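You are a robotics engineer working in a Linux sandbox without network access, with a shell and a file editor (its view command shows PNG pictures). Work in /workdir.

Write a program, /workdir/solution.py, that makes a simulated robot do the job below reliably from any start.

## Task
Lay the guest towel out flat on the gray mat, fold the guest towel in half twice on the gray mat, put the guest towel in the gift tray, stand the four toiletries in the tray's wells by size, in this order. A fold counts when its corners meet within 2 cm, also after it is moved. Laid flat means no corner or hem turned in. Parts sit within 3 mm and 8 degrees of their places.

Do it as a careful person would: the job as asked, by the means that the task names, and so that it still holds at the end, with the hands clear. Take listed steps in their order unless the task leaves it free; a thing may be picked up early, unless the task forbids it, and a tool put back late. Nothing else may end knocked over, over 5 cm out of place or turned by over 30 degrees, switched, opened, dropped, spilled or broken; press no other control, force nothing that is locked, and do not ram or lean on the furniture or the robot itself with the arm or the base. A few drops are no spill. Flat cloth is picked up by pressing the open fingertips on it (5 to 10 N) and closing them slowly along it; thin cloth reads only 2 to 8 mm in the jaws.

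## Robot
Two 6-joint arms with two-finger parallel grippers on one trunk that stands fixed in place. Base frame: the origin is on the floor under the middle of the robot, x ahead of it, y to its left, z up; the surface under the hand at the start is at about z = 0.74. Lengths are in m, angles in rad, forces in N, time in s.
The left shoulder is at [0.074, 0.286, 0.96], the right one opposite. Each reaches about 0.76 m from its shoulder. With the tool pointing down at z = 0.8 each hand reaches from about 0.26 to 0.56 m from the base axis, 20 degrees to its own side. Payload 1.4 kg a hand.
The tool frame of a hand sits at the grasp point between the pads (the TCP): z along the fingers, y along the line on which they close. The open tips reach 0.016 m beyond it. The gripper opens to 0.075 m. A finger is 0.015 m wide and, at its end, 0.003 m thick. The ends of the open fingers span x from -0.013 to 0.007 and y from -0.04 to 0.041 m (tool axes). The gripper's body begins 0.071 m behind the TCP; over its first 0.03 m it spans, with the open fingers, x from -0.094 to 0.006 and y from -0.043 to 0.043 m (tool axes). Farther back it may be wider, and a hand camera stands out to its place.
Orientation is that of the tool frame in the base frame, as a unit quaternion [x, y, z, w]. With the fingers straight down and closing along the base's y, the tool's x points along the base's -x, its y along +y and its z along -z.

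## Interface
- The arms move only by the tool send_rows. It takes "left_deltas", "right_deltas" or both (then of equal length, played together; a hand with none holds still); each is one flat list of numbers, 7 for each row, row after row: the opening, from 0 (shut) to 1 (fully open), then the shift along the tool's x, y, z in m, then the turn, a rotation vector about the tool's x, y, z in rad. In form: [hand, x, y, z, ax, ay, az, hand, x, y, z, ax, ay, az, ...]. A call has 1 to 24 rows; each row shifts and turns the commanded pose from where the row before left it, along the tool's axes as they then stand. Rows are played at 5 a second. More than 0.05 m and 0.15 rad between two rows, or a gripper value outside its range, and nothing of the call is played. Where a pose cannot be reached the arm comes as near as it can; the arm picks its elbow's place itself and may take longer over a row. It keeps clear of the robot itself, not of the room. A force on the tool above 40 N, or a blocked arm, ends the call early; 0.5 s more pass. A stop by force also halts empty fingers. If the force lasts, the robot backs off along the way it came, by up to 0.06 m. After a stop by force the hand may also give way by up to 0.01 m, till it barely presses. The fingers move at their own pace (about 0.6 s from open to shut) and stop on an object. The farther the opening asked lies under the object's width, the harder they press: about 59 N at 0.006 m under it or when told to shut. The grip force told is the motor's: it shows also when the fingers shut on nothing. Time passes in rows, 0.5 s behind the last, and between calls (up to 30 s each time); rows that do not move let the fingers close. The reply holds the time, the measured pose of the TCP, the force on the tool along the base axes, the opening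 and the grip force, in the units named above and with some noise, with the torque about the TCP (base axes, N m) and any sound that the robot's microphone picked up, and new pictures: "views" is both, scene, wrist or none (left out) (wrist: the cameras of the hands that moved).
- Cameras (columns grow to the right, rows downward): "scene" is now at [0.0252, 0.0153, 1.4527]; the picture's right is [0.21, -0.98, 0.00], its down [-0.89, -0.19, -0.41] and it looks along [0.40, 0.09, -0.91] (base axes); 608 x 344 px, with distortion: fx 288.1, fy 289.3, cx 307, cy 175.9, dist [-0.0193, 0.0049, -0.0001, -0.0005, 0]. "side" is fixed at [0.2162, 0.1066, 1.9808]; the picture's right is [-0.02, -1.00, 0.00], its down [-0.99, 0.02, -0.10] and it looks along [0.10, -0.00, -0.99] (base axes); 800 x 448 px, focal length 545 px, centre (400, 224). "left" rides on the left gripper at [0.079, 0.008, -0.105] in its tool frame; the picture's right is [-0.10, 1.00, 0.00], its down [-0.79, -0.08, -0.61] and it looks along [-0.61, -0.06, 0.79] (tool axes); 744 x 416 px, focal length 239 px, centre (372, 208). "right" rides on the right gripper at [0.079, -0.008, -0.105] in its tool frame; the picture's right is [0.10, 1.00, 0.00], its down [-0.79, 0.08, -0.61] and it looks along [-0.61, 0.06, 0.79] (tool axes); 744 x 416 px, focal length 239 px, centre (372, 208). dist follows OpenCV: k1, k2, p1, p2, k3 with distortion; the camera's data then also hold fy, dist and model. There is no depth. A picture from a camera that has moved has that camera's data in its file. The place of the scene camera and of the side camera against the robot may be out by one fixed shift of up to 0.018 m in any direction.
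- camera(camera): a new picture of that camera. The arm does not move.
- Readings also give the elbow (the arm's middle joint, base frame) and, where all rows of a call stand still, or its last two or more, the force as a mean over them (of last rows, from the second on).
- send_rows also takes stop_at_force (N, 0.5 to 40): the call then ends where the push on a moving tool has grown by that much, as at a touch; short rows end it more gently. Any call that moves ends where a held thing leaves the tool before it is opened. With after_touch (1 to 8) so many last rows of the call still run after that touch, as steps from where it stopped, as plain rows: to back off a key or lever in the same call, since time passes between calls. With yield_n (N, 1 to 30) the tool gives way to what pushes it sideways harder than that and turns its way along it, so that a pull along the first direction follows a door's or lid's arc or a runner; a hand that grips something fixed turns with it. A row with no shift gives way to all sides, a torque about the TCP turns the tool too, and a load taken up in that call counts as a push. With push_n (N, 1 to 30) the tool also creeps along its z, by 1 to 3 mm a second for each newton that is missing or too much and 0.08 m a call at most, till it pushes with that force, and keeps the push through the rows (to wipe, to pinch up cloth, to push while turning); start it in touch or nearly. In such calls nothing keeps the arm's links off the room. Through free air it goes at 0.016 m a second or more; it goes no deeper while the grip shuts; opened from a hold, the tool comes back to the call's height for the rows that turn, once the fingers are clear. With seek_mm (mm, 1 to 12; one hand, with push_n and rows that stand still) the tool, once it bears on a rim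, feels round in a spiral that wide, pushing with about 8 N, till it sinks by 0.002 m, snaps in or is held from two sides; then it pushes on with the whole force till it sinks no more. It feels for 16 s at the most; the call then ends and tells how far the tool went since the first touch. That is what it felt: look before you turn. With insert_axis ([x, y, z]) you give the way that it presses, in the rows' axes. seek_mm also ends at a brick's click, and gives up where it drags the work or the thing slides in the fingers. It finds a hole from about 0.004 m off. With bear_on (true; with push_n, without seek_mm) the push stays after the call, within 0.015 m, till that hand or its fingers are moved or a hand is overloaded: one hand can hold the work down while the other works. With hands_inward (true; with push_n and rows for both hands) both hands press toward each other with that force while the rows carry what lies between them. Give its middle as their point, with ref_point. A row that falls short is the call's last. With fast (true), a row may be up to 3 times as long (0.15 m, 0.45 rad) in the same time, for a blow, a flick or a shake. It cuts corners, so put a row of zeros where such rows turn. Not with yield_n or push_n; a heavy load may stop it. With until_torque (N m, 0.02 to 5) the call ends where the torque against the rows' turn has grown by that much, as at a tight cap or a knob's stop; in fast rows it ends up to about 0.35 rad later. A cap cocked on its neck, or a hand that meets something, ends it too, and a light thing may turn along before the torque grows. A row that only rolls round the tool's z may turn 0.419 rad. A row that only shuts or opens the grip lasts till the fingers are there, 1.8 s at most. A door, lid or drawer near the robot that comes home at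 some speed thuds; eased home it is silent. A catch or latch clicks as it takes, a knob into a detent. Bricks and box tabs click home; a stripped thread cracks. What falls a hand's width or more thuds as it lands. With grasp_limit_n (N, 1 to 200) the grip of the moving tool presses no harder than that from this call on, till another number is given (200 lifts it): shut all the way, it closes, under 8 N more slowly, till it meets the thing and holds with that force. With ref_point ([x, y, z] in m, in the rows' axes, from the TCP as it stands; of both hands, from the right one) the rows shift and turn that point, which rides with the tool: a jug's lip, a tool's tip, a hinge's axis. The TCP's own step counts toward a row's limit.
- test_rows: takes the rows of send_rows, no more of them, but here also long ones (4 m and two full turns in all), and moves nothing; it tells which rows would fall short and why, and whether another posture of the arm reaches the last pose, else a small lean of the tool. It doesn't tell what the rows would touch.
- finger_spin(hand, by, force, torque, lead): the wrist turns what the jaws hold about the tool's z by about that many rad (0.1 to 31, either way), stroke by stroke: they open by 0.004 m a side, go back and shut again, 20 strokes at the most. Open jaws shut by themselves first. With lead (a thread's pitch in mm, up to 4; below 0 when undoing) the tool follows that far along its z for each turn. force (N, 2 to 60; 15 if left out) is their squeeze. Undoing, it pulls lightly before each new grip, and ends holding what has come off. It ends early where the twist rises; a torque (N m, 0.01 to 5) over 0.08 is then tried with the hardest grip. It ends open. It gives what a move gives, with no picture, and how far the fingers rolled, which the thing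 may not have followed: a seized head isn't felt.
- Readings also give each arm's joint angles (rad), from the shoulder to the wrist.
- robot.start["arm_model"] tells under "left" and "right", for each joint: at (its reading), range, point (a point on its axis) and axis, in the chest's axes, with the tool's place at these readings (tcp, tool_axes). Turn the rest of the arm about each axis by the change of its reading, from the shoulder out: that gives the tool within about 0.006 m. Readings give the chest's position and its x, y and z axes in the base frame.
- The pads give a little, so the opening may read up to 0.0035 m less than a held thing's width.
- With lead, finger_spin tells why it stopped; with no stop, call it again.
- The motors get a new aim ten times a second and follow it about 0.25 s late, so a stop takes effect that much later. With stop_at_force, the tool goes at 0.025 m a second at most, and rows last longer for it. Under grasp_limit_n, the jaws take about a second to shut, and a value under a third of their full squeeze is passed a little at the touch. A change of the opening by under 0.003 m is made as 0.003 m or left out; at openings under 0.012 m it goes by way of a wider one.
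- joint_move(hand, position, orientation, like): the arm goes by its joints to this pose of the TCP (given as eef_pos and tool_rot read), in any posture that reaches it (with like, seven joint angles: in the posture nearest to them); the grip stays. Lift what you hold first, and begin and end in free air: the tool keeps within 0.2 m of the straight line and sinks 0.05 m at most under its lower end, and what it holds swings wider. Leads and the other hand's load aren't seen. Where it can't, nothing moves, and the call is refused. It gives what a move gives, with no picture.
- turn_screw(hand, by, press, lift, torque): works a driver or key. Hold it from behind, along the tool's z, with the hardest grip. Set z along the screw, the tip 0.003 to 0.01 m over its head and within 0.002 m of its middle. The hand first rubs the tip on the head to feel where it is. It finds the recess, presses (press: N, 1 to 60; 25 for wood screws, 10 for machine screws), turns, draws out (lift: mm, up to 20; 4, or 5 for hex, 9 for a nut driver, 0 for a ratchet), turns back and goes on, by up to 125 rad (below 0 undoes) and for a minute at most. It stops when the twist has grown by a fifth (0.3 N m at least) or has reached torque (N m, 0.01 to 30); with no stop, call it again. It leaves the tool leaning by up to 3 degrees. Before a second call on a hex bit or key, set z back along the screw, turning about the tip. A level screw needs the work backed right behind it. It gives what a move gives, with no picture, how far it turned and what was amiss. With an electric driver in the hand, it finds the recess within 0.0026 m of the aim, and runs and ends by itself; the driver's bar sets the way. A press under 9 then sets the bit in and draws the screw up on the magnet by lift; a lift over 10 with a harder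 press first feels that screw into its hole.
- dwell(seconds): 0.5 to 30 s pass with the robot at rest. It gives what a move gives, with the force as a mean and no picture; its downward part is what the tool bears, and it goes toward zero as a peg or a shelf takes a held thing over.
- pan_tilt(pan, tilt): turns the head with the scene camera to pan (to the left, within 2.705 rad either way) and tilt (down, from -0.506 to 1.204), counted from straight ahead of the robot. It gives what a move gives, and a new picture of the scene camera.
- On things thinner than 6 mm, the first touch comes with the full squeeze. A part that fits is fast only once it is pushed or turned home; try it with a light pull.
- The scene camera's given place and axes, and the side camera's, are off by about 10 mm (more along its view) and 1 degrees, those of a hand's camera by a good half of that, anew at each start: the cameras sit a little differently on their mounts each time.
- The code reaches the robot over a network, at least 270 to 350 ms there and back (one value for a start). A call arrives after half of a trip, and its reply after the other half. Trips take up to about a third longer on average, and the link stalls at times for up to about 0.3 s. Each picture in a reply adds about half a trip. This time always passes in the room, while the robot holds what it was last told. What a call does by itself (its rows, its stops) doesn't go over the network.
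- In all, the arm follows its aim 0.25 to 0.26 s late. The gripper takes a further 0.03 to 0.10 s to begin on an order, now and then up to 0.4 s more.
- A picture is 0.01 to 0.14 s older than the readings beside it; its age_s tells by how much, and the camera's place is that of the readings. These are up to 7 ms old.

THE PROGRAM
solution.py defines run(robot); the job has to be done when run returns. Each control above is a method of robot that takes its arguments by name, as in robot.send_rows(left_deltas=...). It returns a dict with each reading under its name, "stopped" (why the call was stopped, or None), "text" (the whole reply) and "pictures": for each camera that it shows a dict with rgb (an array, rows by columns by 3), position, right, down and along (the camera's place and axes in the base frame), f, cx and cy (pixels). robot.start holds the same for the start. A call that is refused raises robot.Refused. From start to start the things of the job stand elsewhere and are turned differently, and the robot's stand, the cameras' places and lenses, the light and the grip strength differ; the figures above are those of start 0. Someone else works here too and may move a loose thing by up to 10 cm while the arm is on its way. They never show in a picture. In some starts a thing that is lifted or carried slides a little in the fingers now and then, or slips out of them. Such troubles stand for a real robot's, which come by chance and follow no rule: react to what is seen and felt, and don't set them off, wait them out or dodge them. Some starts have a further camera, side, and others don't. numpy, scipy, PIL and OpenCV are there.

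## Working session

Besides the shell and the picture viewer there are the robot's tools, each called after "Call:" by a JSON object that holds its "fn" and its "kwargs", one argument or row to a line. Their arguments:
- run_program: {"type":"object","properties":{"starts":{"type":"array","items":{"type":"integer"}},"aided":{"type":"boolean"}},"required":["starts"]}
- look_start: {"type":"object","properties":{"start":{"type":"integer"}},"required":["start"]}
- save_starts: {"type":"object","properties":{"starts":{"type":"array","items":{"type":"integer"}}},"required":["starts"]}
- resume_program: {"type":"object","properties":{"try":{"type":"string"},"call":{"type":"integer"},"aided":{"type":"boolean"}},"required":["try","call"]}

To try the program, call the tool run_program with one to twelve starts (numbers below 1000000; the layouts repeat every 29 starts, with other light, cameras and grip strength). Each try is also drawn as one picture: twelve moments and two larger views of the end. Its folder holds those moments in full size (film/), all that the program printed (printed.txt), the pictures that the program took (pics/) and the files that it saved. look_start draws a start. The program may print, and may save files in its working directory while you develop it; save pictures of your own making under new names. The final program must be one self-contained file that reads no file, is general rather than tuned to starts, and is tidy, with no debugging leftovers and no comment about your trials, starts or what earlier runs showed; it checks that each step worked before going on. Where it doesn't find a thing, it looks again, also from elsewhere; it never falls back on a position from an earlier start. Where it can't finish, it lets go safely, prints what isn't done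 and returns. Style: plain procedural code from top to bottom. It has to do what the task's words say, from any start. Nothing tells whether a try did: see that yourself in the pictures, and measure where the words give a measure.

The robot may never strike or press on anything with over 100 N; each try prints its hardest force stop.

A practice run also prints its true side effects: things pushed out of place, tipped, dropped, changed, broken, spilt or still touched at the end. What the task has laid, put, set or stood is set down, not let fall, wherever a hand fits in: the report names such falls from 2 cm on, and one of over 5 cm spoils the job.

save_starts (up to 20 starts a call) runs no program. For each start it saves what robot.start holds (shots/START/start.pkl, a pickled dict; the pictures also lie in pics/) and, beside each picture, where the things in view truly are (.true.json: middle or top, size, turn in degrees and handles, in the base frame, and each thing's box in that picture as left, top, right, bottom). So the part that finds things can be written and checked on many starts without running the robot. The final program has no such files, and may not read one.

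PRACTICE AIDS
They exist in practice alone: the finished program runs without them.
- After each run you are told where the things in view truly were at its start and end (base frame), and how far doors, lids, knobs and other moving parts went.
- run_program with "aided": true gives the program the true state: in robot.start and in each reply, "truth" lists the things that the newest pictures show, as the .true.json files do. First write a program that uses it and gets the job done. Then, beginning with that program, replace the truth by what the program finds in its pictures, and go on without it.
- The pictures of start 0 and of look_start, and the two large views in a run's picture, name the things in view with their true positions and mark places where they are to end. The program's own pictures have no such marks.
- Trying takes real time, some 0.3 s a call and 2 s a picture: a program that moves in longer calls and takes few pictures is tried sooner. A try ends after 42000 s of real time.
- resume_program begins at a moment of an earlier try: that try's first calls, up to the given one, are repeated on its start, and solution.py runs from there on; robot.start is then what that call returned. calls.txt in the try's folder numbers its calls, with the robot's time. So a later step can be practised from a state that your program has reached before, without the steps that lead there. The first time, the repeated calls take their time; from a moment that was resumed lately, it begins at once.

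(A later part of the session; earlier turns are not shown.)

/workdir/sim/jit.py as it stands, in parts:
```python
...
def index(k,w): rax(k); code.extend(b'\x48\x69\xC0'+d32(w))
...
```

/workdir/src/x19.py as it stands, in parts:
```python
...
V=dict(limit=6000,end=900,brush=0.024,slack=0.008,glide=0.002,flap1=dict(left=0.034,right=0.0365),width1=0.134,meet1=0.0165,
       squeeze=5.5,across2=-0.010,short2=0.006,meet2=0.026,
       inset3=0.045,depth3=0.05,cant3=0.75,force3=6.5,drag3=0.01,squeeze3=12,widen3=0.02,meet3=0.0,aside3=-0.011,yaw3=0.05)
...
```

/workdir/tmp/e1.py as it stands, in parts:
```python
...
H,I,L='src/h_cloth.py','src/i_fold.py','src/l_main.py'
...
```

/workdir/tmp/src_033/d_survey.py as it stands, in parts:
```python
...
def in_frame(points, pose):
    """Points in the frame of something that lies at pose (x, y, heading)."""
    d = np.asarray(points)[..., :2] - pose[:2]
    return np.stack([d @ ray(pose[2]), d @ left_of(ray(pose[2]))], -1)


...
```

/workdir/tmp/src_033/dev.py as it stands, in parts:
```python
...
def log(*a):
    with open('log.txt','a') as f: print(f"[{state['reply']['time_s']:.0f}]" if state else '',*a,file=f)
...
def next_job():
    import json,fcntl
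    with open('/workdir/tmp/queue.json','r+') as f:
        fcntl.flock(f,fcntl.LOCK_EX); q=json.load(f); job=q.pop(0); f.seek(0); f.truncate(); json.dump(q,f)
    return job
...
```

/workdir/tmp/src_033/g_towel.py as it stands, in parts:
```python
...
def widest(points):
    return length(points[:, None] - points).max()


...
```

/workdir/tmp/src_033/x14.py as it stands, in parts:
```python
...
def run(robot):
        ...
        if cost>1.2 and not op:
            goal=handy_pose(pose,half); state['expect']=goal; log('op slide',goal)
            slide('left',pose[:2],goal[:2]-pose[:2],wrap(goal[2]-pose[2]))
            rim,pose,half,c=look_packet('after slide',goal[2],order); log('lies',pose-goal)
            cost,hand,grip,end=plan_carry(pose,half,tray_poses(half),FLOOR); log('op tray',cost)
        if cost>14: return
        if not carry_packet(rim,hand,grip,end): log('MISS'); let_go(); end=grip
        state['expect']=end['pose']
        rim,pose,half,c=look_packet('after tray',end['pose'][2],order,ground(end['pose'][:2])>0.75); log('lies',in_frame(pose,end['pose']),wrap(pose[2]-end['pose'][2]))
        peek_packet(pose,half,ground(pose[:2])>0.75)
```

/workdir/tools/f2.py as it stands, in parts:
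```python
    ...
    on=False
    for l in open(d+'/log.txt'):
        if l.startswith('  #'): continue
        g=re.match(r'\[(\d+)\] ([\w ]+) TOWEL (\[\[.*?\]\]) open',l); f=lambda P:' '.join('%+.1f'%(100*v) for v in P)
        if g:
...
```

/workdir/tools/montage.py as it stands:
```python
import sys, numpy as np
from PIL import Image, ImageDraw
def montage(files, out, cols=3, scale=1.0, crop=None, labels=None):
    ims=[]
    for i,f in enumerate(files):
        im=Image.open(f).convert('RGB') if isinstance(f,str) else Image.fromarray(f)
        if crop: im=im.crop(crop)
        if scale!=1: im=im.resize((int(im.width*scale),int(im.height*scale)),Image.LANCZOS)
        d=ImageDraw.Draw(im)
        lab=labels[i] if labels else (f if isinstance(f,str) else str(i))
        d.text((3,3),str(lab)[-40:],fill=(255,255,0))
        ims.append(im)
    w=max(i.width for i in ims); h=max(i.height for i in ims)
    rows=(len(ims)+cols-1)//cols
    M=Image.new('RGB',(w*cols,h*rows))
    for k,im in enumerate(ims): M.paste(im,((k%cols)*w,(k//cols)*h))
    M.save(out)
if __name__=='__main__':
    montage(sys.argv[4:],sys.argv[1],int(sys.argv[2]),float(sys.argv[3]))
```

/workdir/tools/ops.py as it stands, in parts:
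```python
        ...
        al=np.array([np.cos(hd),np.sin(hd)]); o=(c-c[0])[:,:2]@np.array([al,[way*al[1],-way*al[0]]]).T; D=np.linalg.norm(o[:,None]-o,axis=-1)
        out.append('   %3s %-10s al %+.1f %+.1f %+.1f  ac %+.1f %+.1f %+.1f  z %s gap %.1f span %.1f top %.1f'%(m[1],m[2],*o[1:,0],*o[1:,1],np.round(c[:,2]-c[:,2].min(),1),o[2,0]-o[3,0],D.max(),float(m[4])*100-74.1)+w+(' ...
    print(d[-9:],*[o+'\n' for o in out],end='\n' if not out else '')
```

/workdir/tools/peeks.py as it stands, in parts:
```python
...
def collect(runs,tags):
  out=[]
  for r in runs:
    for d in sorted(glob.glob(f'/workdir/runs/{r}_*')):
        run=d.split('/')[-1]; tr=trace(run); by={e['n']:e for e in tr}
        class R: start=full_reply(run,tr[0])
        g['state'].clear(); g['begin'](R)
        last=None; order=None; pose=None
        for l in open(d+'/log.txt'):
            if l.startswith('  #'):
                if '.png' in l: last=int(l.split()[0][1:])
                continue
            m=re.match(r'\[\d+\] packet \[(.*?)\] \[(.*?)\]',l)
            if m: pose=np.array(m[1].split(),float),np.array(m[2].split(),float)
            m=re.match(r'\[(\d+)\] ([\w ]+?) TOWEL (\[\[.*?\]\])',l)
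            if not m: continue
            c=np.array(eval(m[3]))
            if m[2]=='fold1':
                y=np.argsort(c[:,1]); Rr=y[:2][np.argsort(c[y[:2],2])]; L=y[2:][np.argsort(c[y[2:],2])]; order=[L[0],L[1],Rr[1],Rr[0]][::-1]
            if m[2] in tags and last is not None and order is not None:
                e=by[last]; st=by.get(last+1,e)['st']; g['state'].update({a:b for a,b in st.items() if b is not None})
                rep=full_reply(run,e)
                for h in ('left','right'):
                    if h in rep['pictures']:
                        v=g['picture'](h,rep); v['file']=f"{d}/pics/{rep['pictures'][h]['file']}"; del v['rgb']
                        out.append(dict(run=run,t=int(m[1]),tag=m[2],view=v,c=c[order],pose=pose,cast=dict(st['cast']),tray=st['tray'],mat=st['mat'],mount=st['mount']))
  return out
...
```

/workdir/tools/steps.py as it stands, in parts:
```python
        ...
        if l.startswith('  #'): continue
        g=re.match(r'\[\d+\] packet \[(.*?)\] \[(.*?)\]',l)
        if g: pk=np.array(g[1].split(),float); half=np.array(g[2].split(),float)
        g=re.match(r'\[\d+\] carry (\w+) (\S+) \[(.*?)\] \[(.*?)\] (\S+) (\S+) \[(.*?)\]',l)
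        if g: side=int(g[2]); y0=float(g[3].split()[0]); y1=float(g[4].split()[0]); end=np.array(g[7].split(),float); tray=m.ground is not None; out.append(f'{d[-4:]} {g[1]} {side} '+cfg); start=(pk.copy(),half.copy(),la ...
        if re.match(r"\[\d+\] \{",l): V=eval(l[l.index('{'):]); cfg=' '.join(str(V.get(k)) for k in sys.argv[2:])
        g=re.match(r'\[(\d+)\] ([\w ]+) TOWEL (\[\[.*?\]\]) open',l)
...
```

```bash
cd /workdir; cat > tools/cr.py <<'EOF'
# cr.py RUNS : per carry into the tray: grip data and change of the layers' offsets
import sys,re,glob,numpy as np
sys.path.insert(0,'/workdir'); import solution as m
keys=[a for a in sys.argv[1:] if not a[0].isdigit()]
for d in sorted(sum([glob.glob(f'/workdir/runs/{r}_*') for r in sys.argv[1:] if r[0].isdigit()],[])):
    order=None; on=False
    for l in open(d+'/log.txt'):
        if l.startswith('  #'): continue
        g=re.match(r'\[\d+\] packet \[(.*?)\] \[(.*?)\]',l)
        if g: pk=np.array(g[1].split(),float); half=np.array(g[2].split(),float)
        if re.match(r"\[\d+\] \{",l): V=eval(l[l.index('{'):])
        g=re.match(r'\[\d+\] carry (\w+) (\S+) \[(.*?)\] \[(.*?)\] (\S+) (\S+) \[(.*?)\]',l)
        if g: on=True; s=f'{d[-4:]} {g[1][0]}{int(g[2]):+d} '+' '.join(str(V.get(k)) for k in keys); before=m.in_frame(last[:,:2],pk); z0=last[:,2]; slope=g[6]
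        g=re.match(r'\[\d+\] down \w+ \[(.*?)\] \[(.*?)\] \[(.*?)\]',l)
        if g and on: e=np.array(g[1].split(),float); a=np.array(g[2].split(),float); s+=' dz%+.1f cant%.2f scoop%+.1f F%.0f'%(1000*e[2],abs(a[1]),1000*(e[2]+V.get('rise3',.0144)/2-abs(np.sin(a[1]))*(V['depth3']+.0186)/2),eval(g[3])[2])
        g=re.match(r'\[\d+\] closed \w+ \[(.*?)\] (\S+) \[(.*?)\]',l)
        if g and on: s+=' | dz%+.1f w%.1f F%.0f'%(1000*float(g[1].split()[2]),1000*float(g[2]),eval(g[3])[2])
        g=re.match(r'\[\d+\] slip \[(.*?)\] \[(.*?)\] (\S+)',l)
        if g and on: s+=' | h%.1f c%.2f sl%s w%.1f'%(100*float(g[1].split()[2]),abs(float(g[2].split()[1])),slope,1000*float(g[3]))
        g=re.match(r'\[(\d+)\] ([\w ]+) TOWEL (\[\[.*?\]\]) open',l)
        if 'STATE askew' in l: on=False
        if not g: continue
        c=np.array(eval(g[3]))
        if g[2]=='fold1':
            y=np.argsort(c[:,1]); R=y[:2][np.argsort(c[y[:2],2])]; L=y[2:][np.argsort(c[y[2:],2])]; order=[L[0],L[1],R[1],R[0]][::-1]
        if order is None: continue
        last=c=c[order]
        if g[2]=='after tray' and on:
            o=m.in_frame(c[:,:2],pk); D=100*((o-o[0])-(before-before[0]))[1:]; on=False
            print(s,'| al %+.1f %+.1f %+.1f ac %+.1f %+.1f %+.1f'%(*D[:,0],*D[:,1]),'span %.1f'%(100*m.widest(o)))
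EOF
python tools/cr.py 032 033 inset3 depth3 force3 squeeze3
```

```text
3132 l+1 0.03 0.05 6.5 12 dz+1.0 cant0.21 scoop+1.1 F12 | dz+0.4 w20.0 F8 | h3.3 c0.65 sl0.75 w15.3 | al +0.4 +0.2 +0.0 ac +0.6 +0.6 +1.4 span 3.0
3195 l+1 0.03 0.05 12 200 dz+0.0 cant0.21 scoop+0.1 F15 | dz+3.5 w8.4 F6 | h3.4 c0.61 sl1.1 w7.0 | al +8.2 +9.2 +9.1 ac +4.3 +4.4 +4.7 span 12.1
3227 l+1 0.03 0.06 12 12 dz-1.6 cant0.19 scoop-1.9 F14 | dz-0.5 w19.2 F4 | h3.2 c0.77 sl0.75 w14.7 | al +0.9 +0.5 +0.9 ac +0.9 +0.9 +1.2 span 2.1
3258 l-1 0.045 0.05 6.5 200 dz-0.5 cant0.21 scoop-0.4 F8 | dz-0.8 w14.6 F1 | h2.6 c0.75 sl0.45 w9.5 | al +1.7 +1.7 +1.5 ac -0.3 -0.1 +1.1 span 3.7
3290 l+1 0.045 0.06 6.5 12 dz-0.3 cant0.19 scoop-0.7 F11 | dz-0.8 w20.6 F6 | h3.3 c0.72 sl1.1 w17.8 | al +19.3 +19.9 +20.4 ac +10.7 +8.6 +8.5 span 25.2
3352 l+1 0.045 0.06 12 200 dz+1.0 cant0.20 scoop+0.6 F15 | dz+1.5 w10.1 F5 | h3.0 c0.70 sl1.1 w9.4 | al -0.1 +0.5 +0.5 ac -0.6 -0.3 -0.2 span 3.4
3384 l+1 0.03 0.05 6.5 12 dz+3.1 cant0.21 scoop+3.0 F10 | dz+1.7 w20.5 F12 | h3.4 c0.71 sl0.75 w14.2 | al +1.0 +1.0 +1.8 ac -0.1 +0.0 +0.2 span 2.1
3384 l+1 0.03 0.06 12 12 dz+2.0 cant0.19 scoop+1.7 F15 | dz+2.8 w19.4 F6 | h3.4 c0.75 sl0.75 w14.0 | al +0.7 +1.3 +1.3 ac +0.7 +1.1 +1.6 span 3.2
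3415 l+1 0.03 0.06 6.5 200 dz+1.1 cant0.20 scoop+0.6 F10 | dz+6.4 w12.0 F5 | h2.7 c0.74 sl0.45 w11.1 | al +0.9 +0.6 +1.0 ac +0.3 +0.3 +1.0 span 2.4
3447 l-1 0.03 0.05 12 200 dz-1.3 cant0.20 scoop-1.0 F13 | dz+1.4 w11.0 F5 | h3.0 c0.74 sl0.45 w9.1 | al +1.2 +1.0 +0.6 ac -0.6 -0.5 +0.1 span 2.2
3511 l+1 0.045 0.05 6.5 200 dz+0.9 cant0.21 scoop+0.9 F11 | dz+4.3 w9.0 F7 | h3.0 c0.70 sl0.75 w8.4 | al +1.3 +1.5 +1.7 ac +0.1 +1.0 +2.0 span 1.8
3573 l+1 0.045 0.05 10 200 dz+0.8 cant0.21 scoop+1.0 F13 | dz+3.2 w9.0 F7 | h3.0 c0.70 sl1.1 w8.2 | al +2.2 +2.0 +2.3 ac +0.4 +0.9 +1.7 span 2.6
3603 l+1 0.045 0.05 6.5 12 dz-0.0 cant0.21 scoop+0.0 F12 | dz-0.3 w19.4 F5 | h3.4 c0.71 sl0.75 w14.1 | al +0.7 +0.3 +1.0 ac +0.8 +0.4 +1.2 span 1.0
3634 l+1 0.045 0.05 6.5 200 dz-0.3 cant0.20 scoop-0.1 F10 | dz+0.0 w12.4 F5 | h3.4 c0.56 sl0.45 w8.4 | al +1.7 +2.0 +2.5 ac -0.5 -0.2 +0.0 span 2.0
3634 l+1 0.045 0.05 10 12 dz-1.0 cant0.21 scoop-0.9 F13 | dz+0.3 w14.0 F7 | h3.0 c0.56 sl0.45 w10.4 | al +1.9 +2.0 +2.7 ac +0.3 +0.8 +1.6 span 2.4
3695 l+1 0.045 0.05 10 200 dz-0.5 cant0.21 scoop-0.5 F12 | dz+3.1 w8.3 F8 | h2.9 c0.76 sl0.45 w7.9 | al +2.1 +2.1 +2.3 ac +0.8 +1.4 +2.2 span 2.6
3788 l-1 0.045 0.05 10 12 dz-1.3 cant0.20 scoop-0.9 F9 | dz-2.9 w19.2 F1 | h3.1 c0.75 sl0.45 w8.1 | al +6.8 -2.3 +1.0 ac -4.8 -4.4 -3.6 span 8.5
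3818 l+1 0.045 0.05 10 200 dz+0.7 cant0.21 scoop+0.6 F12 | dz+2.1 w9.7 F8 | h3.3 c0.71 sl0.75 w8.6 | al +1.4 +1.6 +2.3 ac -0.2 -0.5 -0.4 span 2.8
```

```bash
cd /workdir; awk '/^\[6[2-7][0-9]\]|t=6[2-7][0-9]/' runs/033_start3788/log.txt | cut -c1-235 | grep -v "^\[.*{'limit" | sed -n 1,48p
```

```text
  #232 t=621.4 real=1161 send_rows {'push_n': 6.5, 'left_deltas': 16} l [0.3825, 0.319, 0.7674] F[-4.4, 0.1, 11.0] w0.0747 g0.0   []
  #233 t=623.2 real=1167 send_rows {'left_deltas': 4} l [0.3959, 0.319, 0.8301] F[0.5, 0.5, -3.1] w0.0751 g0.1   []
  #234 t=626.4 real=1168 send_rows {'left_deltas': 11, 'fast': True} l [0.099, 0.5582, 0.9744] F[-0.1, -0.5, -3.9] w0.0751 g0.2   []
[626] packet [ 0.3839  0.3188 -3.0036] [0.0962 0.0739] 0.92
[626] after slide TOWEL [[0.3, 0.259, 0.754], [0.31, 0.259, 0.768], [0.31, 0.241, 0.743], [0.311, 0.245, 0.749]] open 0.27 top 0.788 edges [0.017 0.031 0.007 0.018] diag [0.023 0.024]
[626] landings [(36.15, 'left', 1, 0.75, 1.74), (0.47, 'left', -1, 0.75, 1.74), (11.97, 'right', 1, 0.75, 4.88), (47.27, 'right', -1, 0.75, 4.88)]
[626] plan 1.45 0.47
[626] carry left -1 [ 1.6838 -0.2     0.    ] [0.1646 0.     0.    ] 0.75 0.45 [0.5525 0.04   1.7354]
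  #236 t=631.2 real=1172 send_rows {'left_deltas': 13, 'fast': True, 'views': 'wrist'} l [0.3127, 0.2878, 0.8212] F[-0.2, 0.6, 3.3] w0.0751 g0.1   ['273_left.png']
[631] drift left [0.0045 0.002 ] [ 1.6838 -0.2     0.    ] [0.3421 0.2838]
  #237 t=633.1 real=1173 send_rows {'left_deltas': 3} l [0.3161, 0.2887, 0.7774] F[-0.1, 0.4, 3.3] w0.0688 g0.0   []
  #238 t=635.7 real=1175 send_rows {'left_deltas': 8} l [0.3149, 0.2901, 0.7794] F[-4.5, -1.3, 2.1] w0.0688 g0.1   []
  #239 t=638.4 real=1176 send_rows {'left_deltas': 8} l [0.3134, 0.2888, 0.7806] F[-3.4, -0.9, 1.6] w0.0688 g0.2   []
  #240 t=641.1 real=1181 send_rows {'push_n': 10, 'insert_axis': [-0.20280919663626112, 0.21707467065544037, 0.9548544481331102], 'left_deltas': 11} l [0.3106, 0.2881, 0.7632] F[0.6, 2.3, 4.9] w0.0688 g0.0 stopped in row 8 (left hand):
  #241 t=642.7 real=1185 send_rows {'left_deltas': 3} l [0.3103, 0.2885, 0.7631] F[-3.1, -0.3, 9.2] w0.0692 g0.1   []
[643] down left [-0.0013 -0.0006 -0.0013] [ 1.6908 -0.1996 -0.219 ] [-3.1, -0.3, 9.2]
  #242 t=646.1 real=1196 send_rows {'grasp_limit_n': 200, 'left_deltas': 12} l [0.3258, 0.2887, 0.7657] F[1.5, 1.3, -3.0] w0.0241 g1.1 stopped in row 12 (left hand): the force on the tool passed its limit at 70 N (the reading  []
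  #243 t=647.6 real=1201 send_rows {'grasp_limit_n': 12, 'left_deltas': 4} l [0.3227, 0.2872, 0.7625] F[-0.5, 0.7, 0.9] w0.0192 g9.4 stopped in row 3 (left hand): the force on the tool passed its limit at 49 N (the readings  []
[648] closed left [-0.0096 -0.0044 -0.0029] 0.0192 [-0.5, 0.7, 0.9]
[648] nipped TOWEL [[0.311, 0.26, 0.756], [0.317, 0.261, 0.787], [0.319, 0.245, 0.751], [0.318, 0.247, 0.757]] open 0.25 top 0.787 edges [0.032 0.039 0.006 0.015] diag [0.018 0.033]
  #244 t=650.7 real=1210 send_rows {'left_deltas': 11} l [0.4655, 0.3079, 0.9532] F[-5.6, -1.0, -2.1] w0.0192 g10.3   []
  #245 t=655.4 real=1222 send_rows {'left_deltas': 19} l [0.5355, -0.0552, 0.9361] F[14.8, -6.7, 0.8] w0.0081 g8.0   []
[655] tray now [ 0.0009 -0.0003  0.0025]
  #247 t=657.8 real=1228 send_rows {'left_deltas': 4} l [0.5396, -0.0638, 0.9317] F[1.9, -1.3, 1.4] w0.0081 g7.9   []
[658] over4 TOWEL [[0.524, -0.064, 0.911], [0.505, -0.067, 0.942], [0.433, 0.079, 0.786], [0.47, 0.179, 0.775]] open 0.33 top 0.955 edges [0.036 0.225 0.107 0.284] diag [0.211 0.299]
  #248 t=661.2 real=1239 send_rows {'left_deltas': 12} l [0.5074, 0.0898, 0.7857] F[5.4, -1.1, -1.0] w0.0085 g8.4   []
  #249 t=663.7 real=1248 send_rows {'left_deltas': 8} l [0.518, 0.093, 0.7946] F[-7.9, 1.8, 1.8] w0.0081 g8.4   []
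[664] slip [0.0043 0.0023 0.0308] [ 0.1404 -0.7526  0.03  ] 0.0081
  #250 t=666.2 real=1257 send_rows {'left_deltas': 8} l [0.5179, 0.0852, 0.7896] F[-1.9, 2.7, 0.5] w0.0281 g0.0   []
[666] opened TOWEL [[0.5, 0.092, 0.774], [0.485, 0.11, 0.802], [0.434, 0.091, 0.785], [0.471, 0.175, 0.789]] open 0.28 top 0.808 edges [0.037 0.057 0.092 0.089] diag [0.067 0.068]
  #251 t=669.8 real=1267 send_rows {'left_deltas': 13} l [0.5168, 0.1448, 0.8771] F[-11.8, 1.5, -0.8] w0.0485 g0.1   []
[670] STATE in the tray
  #252 t=673.4 real=1269 send_rows {'left_deltas': 13, 'fast': True} l [0.0876, 0.5579, 0.9801] F[0.3, 6.0, 1.9] w0.0747 g0.1   []
[673] packet [0.5364 0.0758 1.7819] [0.1057 0.0844] 0.83
[673] after tray TOWEL [[0.499, 0.093, 0.779], [0.485, 0.114, 0.805], [0.434, 0.095, 0.787], [0.471, 0.171, 0.794]] open 0.28 top 0.807 edges [0.036 0.057 0.085 0.084] diag [0.066 0.06 ]
[673] lies [0.0379 0.0101] 0.04644786683369606 [ 0.0005 -0.0201] [-0.0027  0.0371]
[673] slide left 1.79 [0.5364 0.0758] [ 0.0033 -0.0285] 0.0 [-0.5824  0.16    0.16  ] [-0.5824  0.16    0.24  ]
  #254 t=677.9 real=1272 send_rows {'left_deltas': 14, 'fast': True} l [0.5254, 0.0779, 0.8214] F[-0.5, -0.5, 1.6] w0.0747 g0.1   []
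  #255 t=679.4 real=1274 send_rows {'left_deltas': 3} l [0.5333, 0.0716, 0.7977] F[-10.1, 6.7, 1.7] w0.0747 g0.1   []
```

```bash
cd /workdir; for d in runs/03[0-3]_*; do grep -B6 'passed its limit' $d/log.txt | grep -E 'passed its limit|\] down' | sed -E 's/stopped in row ([0-9]+) \((\w+) hand\): the force on the tool passed its limit at ([0-9]+) N.*/ROW \1 \2 \3N/; s/real=[0-9]+ send_rows//' | cut -c1-200 | sed "s/^/${d: -4} /"; done | head -50
```

```text
2440   #89 t=223.2  {'push_n': 6.5, 'insert_axis': [-0.3465056272184278, 0.1041919416034322, 0.9322434712084989], 'left_deltas': 8} l [0.2394, 0.1903, 0.7621] F[-0.1, 2.1, 0.7] w0.0382 g0.1 ROW 6 left 49N
2471 [88] down left [-0.001  -0.0005 -0.0006] [ 1.6651 -0.1345  0.0001] [-2.1, 2.2, 9.2]
2471   #41 t=90.9  {'grasp_limit_n': 200, 'left_deltas': 4} l [0.4197, 0.3833, 0.755] F[3.6, 2.6, -0.9] w0.0039 g19.2 ROW 2 left 48N
2471   #224 t=567.1  {'left_deltas': 3} l [0.3435, 0.1333, 0.7811] F[-3.5, 1.5, 4.6] w0.0652 g0.3 ROW 3 left 50N
2471   #228 t=576.9  {'left_deltas': 3} l [0.3408, 0.1297, 0.7847] F[2.6, -0.8, 5.8] w0.0623 g0.1 ROW 3 left 50N
2471   #232 t=586.7  {'left_deltas': 3} l [0.341, 0.1324, 0.7843] F[1.9, -0.2, 5.1] w0.0619 g0.1 ROW 3 left 45N
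2471   #236 t=596.5  {'left_deltas': 3} l [0.3445, 0.1289, 0.7842] F[3.1, -0.4, 5.4] w0.0624 g0.0 ROW 3 left 48N
2546   #56 t=133.6  {'push_n': 6.5, 'insert_axis': [-0.2967182742406378, 0.0988111125512774, 0.9498392652275628], 'left_deltas': 8} l [0.2398, 0.1534, 0.768] F[0.2, 11.3, 12.8] w0.0384 g0.1 ROW 7 left 46N
2719 [628] down left [ 0.0006  0.0004 -0.0006] [ 1.921  -0.0929  0.159 ] [-4.6, 0.1, 25.3]
2719   #247 t=631.7  {'grasp_limit_n': 200, 'left_deltas': 4} l [0.2821, 0.3295, 0.7641] F[-5.7, -0.6, 14.5] w0.0051 g9.1 ROW 3 left 46N
3258 [912] down left [ 0.0037 -0.0005 -0.0005] [ 1.62   -0.2098 -0.0459] [-2.9, 1.2, 7.5]
3258   #348 t=915.2  {'grasp_limit_n': 200, 'left_deltas': 12} l [0.3306, 0.3292, 0.7702] F[-12.1, 3.7, 12.1] w0.0239 g3.3 ROW 12 left 48N
3290 [282] down left [ 0.0016  0.002  -0.0003] [0.0068 0.1941 0.0057] [-2.2, 0.1, 10.6]
3290   #114 t=285.8  {'grasp_limit_n': 200, 'left_deltas': 14} l [0.378, 0.1846, 0.7587] F[4.4, -5.1, 1.0] w0.022 g6.4 ROW 14 left 40N
3447 [751] down left [ 0.0017 -0.0024 -0.0013] [ 1.1761 -0.2025 -0.0061] [0.0, 3.2, 13.3]
3447   #282 t=754.8  {'grasp_limit_n': 200, 'left_deltas': 12} l [0.3133, 0.3198, 0.7585] F[-8.9, 7.1, 10.5] w0.0236 g3.2 ROW 12 left 48N
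3481 [410] down left [0.0002 0.0003 0.0003] [ 1.4851 -0.0909  0.003 ] [-2.5, 4.9, 25.4]
3481   #164 t=412.8  {'grasp_limit_n': 200, 'left_deltas': 4} l [0.2564, 0.2053, 0.7606] F[-1.5, -1.3, 0.8] w0.0065 g27.3 ROW 2 left 52N
3603   #212 t=536.1  {'left_deltas': 21} l [0.32, 0.1927, 0.7767] F[3.5, 2.1, 22.8] w0.0046 g53.4 ROW 4 left 45N
3665 [85] down left [-0.0007 -0.0001 -0.0008] [ 1.6923 -0.1328  0.0006] [-0.1, 2.2, 10.2]
3665   #40 t=88.6  {'grasp_limit_n': 200, 'left_deltas': 4} l [0.4015, 0.419, 0.761] F[0.6, -0.3, 0.4] w0.0017 g55.4 ROW 2 left 49N
3665 [865] down left [ 0.001  -0.0003 -0.0031] [ 1.8923 -0.095   0.2035] [-4.8, 1.5, 12.9]
3665   #348 t=869.6  {'grasp_limit_n': 200, 'left_deltas': 4} l [0.2515, 0.3042, 0.7604] F[-5.4, -0.6, 14.1] w0.0048 g22.6 ROW 3 left 67N
3726 [422] down left [-0.0006 -0.0004 -0.    ] [ 2.0189 -0.0909  0.002 ] [-5.4, 1.7, 23.1]
3726   #167 t=425.7  {'grasp_limit_n': 200, 'left_deltas': 4} l [0.2779, 0.3502, 0.7583] F[0.0, 1.6, 0.8] w0.0039 g8.5 ROW 2 left 56N
3726   #240 t=615.1  {'push_n': 6.5, 'insert_axis': [-0.3464644013737138, 0.08899205554588056, 0.9338323364664949], 'left_deltas': 8} l [0.2221, 0.2286, 0.7578] F[1.6, 5.5, 2.3] w0.0378 g0.0 ROW 5 left 48N
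3788   #240 t=641.1  {'push_n': 10, 'insert_axis': [-0.20280919663626112, 0.21707467065544037, 0.9548544481331102], 'left_deltas': 11} l [0.3106, 0.2881, 0.7632] F[0.6, 2.3, 4.9] w0.0688 g0.0 ROW 8 left 44
3788 [643] down left [-0.0013 -0.0006 -0.0013] [ 1.6908 -0.1996 -0.219 ] [-3.1, -0.3, 9.2]
3788   #242 t=646.1  {'grasp_limit_n': 200, 'left_deltas': 12} l [0.3258, 0.2887, 0.7657] F[1.5, 1.3, -3.0] w0.0241 g1.1 ROW 12 left 70N
3788   #243 t=647.6  {'grasp_limit_n': 12, 'left_deltas': 4} l [0.3227, 0.2872, 0.7625] F[-0.5, 0.7, 0.9] w0.0192 g9.4 ROW 3 left 49N
```

```bash
cd /workdir; for a in "3481 255" "3726 280" "3757 230" "3665 275"; do set -- $a; echo "== $1"; python tools/fl.py 033_start$1 $2 950 tmp/f$1.png | sed -E 's/lack-?[0-9.]+ //g' | cut -c1-150; done
```

```text
== 3481

261 open0.51 lw7.9 anchor 
304 open0.41 lw2.9 anchor 
343 open0.47 pair DA 0.31 0.3; lw5.0 rw5.8 spread 
397 open0.44 lw6.5 anchor 
437 open0.37 lw6.5 anchor 
479 open0.33 lw2.5 anchor 
521 open0.4 lw4.0 anchor 
560 open0.5 lw5.0 anchor 
602 open0.37 lw5.0 anchor 
641 open0.45 pair AB 0.07 42.95; pair DA 1.11 0.7; anew lw5.0 anew rw4.7 spread 
726 open0.76 pair DA -0.34 0.25; lw4.0 rw7.9 spread 
778 open0.79 pair BC -0.7 0.68; lw4.7 rw0.0 rw0.0 rw0.0 anew rw3.2 spread 
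897 open0.82 pair AD -0.2 76.72; lw5.0 anchor 
937 open0.5 
== 3726

286 open0.26 lw8.6 anchor 
327 open0.35 lw7.0 anchor 
369 open0.28 lw2.7 anchor 
409 open0.45 pair BA 0.47 0.6; lw3.9 nodrift anew MISS 
447 open0.5 pair -B 0.77 136.65; pair -B 0.77 103.49; pair CB 1.28 136.65; pair CB 1.28 109.9; lw5.5 anchor 
489 open0.65 pair B- 0.46 0.6; lw6.2 rw2.7 spread 
544 open0.84 pair AD -0.19 34.95; pair -B 0.98 0.27; lw5.9 rw4.7 spread 
603 open0.83 pair AD -0.7 30.95; pair AD 0.58 30.77; pair -B 0.98 12.56; lw5.1 anchor 
646 open0.57 pair -B 0.6 0.3; lw6.6 rw6.2 spread 
701 open0.82 pair AD -0.2 18.49; pair -B 0.34 0.47; lw4.7 rw6.6 spread 
754 open0.86 pair -B -0.38 0.25; lw4.7 rw2.7 spread 
806 open0.86 pair AD -0.7 31.83; pair -B 0.25 0.34; lw7.0 rw2.7 spread 
859 open0.87 pair -B -0.48 0.3; lw6.6 rw3.5 spread 
914 open0.83 
== 3757

236 open0.51 lw3.4 anchor 
279 open0.41 pair -B 0.14 0.49; lw3.6 nodrift anew MISS 
315 open0.43 lw4.4 anchor 
356 open0.37 lw6.2 anchor 
399 open0.38 lw6.4 anchor 
441 open0.41 lw5.6 anchor 
482 open0.4 lw3.0 anchor 
521 open0.38 lw4.0 anchor 
563 open0.41 lw4.4 anchor 
601 open0.41 lw6.0 anchor 
640 open0.54 lw4.0 anchor 
683 open0.47 pair B- 0.12 0.15; lw6.8 rw3.4 spread 
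738 open0.67 pair BC -0.08 0.46; lw6.8 rw6.0 spread 
796 open1.0 FLAT rw4.6 lw4.8 lw7.4 
== 3665

280 open0.52 lw7.4 anchor 
324 open0.39 lw3.4 anchor 
364 open0.44 pair DC -1.09 0.05; lw2.9 nodrift anew MISS 
398 open0.44 pair CA 0.69 16.49; 
416 open0.43 pair CA 1.2 10.17; 
431 open0.44 pair CA 1.18 0.1; lw4.1 rw5.3 spread 
489 open0.62 pair DB 0.19 46.06; pair DA 0.6 46.06; lw10.8 anchor 
529 open0.42 lw6.7 anchor 
570 open0.47 pair -- 0.42 0.34; lw7.7 rw7.0 spread 
623 open0.56 pair CB 0.0 12.37; pair -- 0.81 0.15; lw6.0 rw6.5 spread 
675 open0.57 pair CB 0.0 12.11; pair -- 1.24 0.15; lw6.7 rw4.8 spread 
728 open0.56 lw5.0 anchor 
768 open0.49 lw5.8 anchor 
810 open0.38 lw4.6 anchor 
850 open0.44 pair A- -0.99 0.59; lw2.6 nodrift anew MISS 
885 open0.46 pair -- 1.38 10.34; 
904 open0.46 
```

View /workdir/tmp/f3481.png

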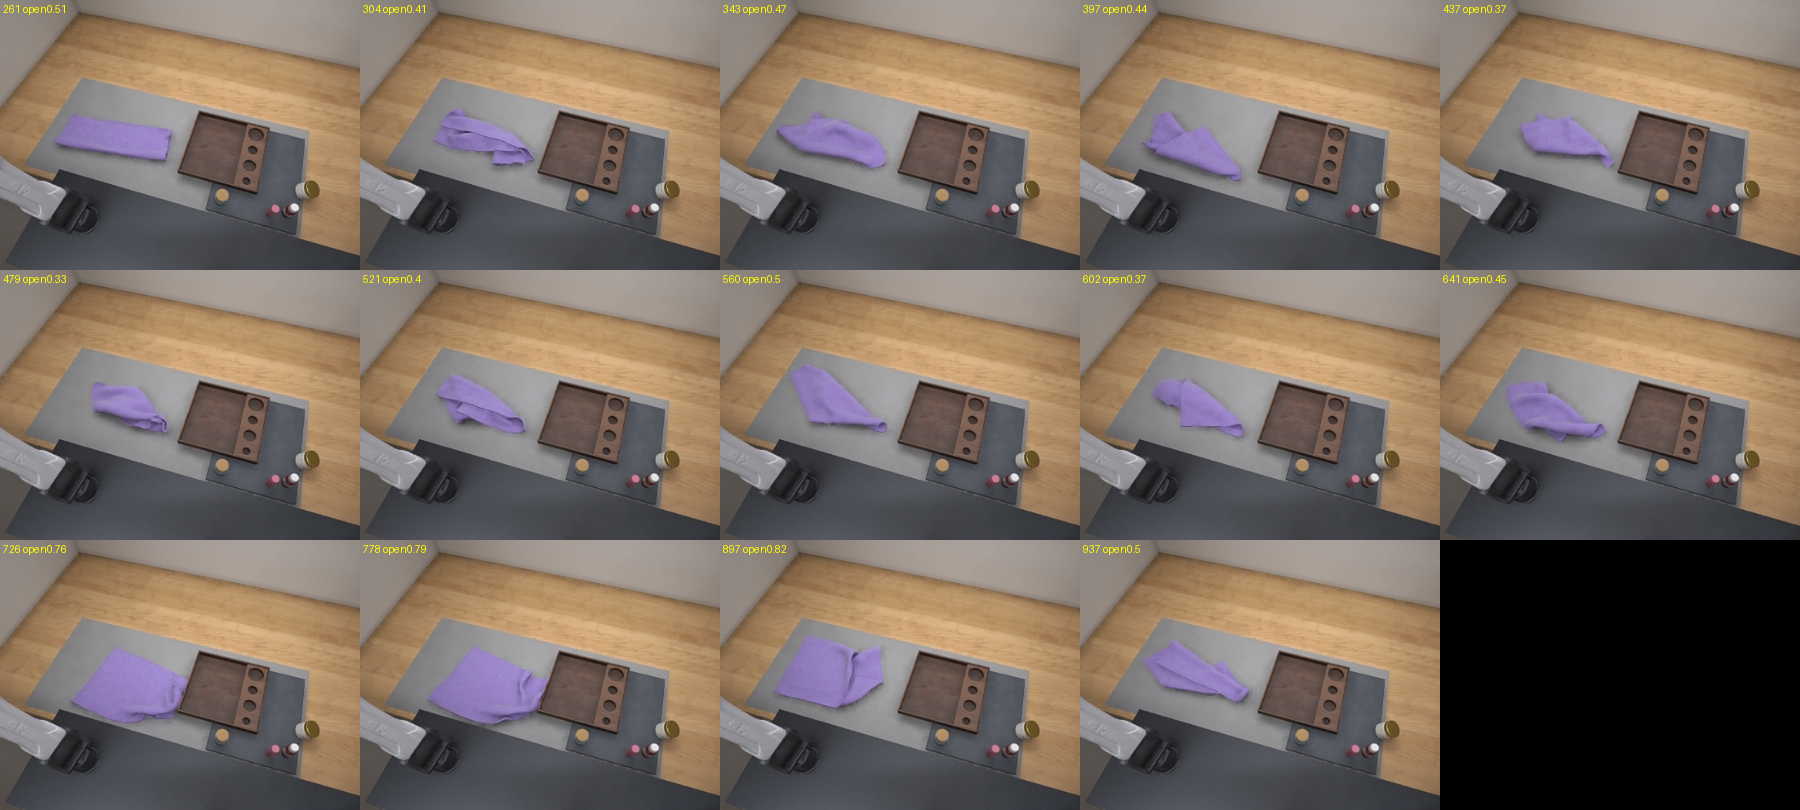

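View /workdir/tmp/f3726.png

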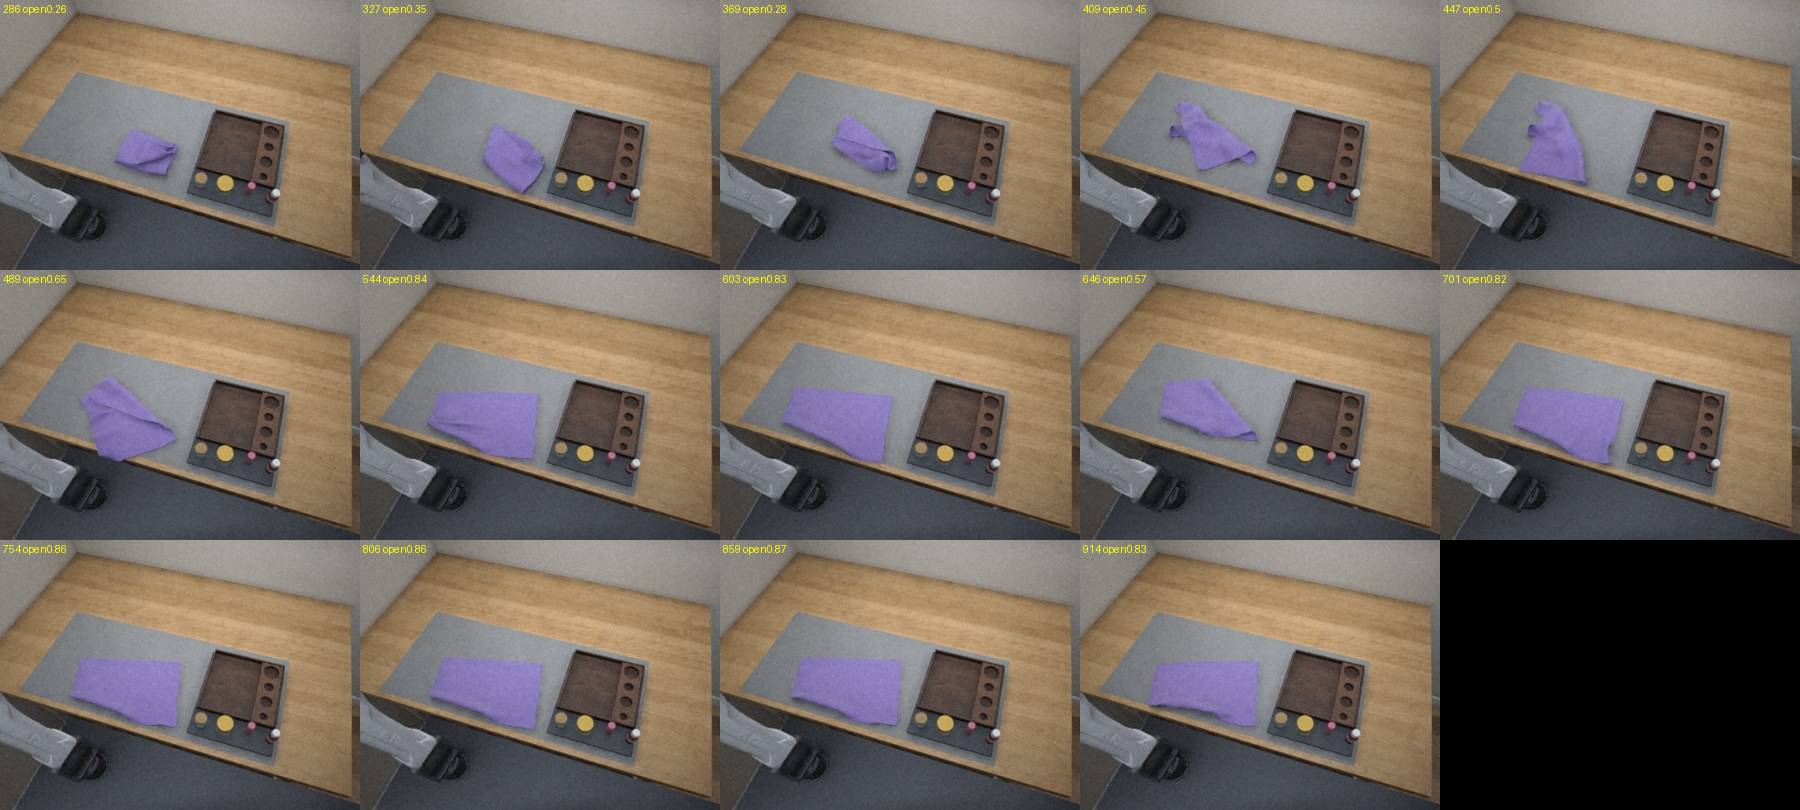

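```bash
cd /workdir; ls; ls tools src 2>/dev/null; wc -l src/* 2>/dev/null; cat tools/build.sh
```

```text
__pycache__
pics
runs
shots
sim
solution.py
src
start0
tmp
tools
src:
a_base.py
b_move.py
c_see.py
d_survey.py
dev.py
e_tray.py
f_hand.py
g_towel.py
h_cloth.py
i_fold.py
j_things.py
k_wells.py
l_main.py
old
x10.py
x11.py
x12.py
x13.py
x14.py
x15.py
x16.py
x17.py
x18.py
x19.py
x2.py
x3.py
x4.py
x5.py
x6.py
x7.py
x8.py
x9.py
xp.py

tools:
all1.py
build.sh
c2.py
c4.py
cc.py
cr.py
d4.py
deltas.py
env.py
ev.py
f1.py
f2.py
f2b.py
f2old.py
f3.py
fake.py
fake_resume.py
fl.py
gr.py
hz.py
inc.py
injaw.py
kin.py
lay.py
lg.py
lib0.py
lk.py
looks.py
montage.py
ops.py
ov.py
peeks.py
pf.py
pinches.py
pk.py
plan.py
pool.py
pr.py
pv.py
rd.py
servo.py
steps.py
sub.py
summ.py
tr.py
undef.py
viz.py
wr.py
wt.py
    140 src/a_base.py
    121 src/b_move.py
    229 src/c_see.py
    147 src/d_survey.py
     76 src/dev.py
     87 src/e_tray.py
    155 src/f_hand.py
    198 src/g_towel.py
    583 src/h_cloth.py
    250 src/i_fold.py
    139 src/j_things.py
    340 src/k_wells.py
    186 src/l_main.py
      0 src/old
     80 src/x10.py
     23 src/x11.py
     65 src/x12.py
     52 src/x13.py
     49 src/x14.py
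     58 src/x15.py
    100 src/x16.py
     36 src/x17.py
     28 src/x18.py
     40 src/x19.py
    107 src/x2.py
     63 src/x3.py
     69 src/x4.py
     21 src/x5.py
     33 src/x6.py
     37 src/x7.py
     13 src/x8.py
     25 src/x9.py
     25 src/xp.py
   3575 total
#!/bin/bash
cd /workdir; cat $(for n in "$@"; do echo src/$n.py; done) > solution.py; python -m py_compile solution.py && wc -l solution.py
```

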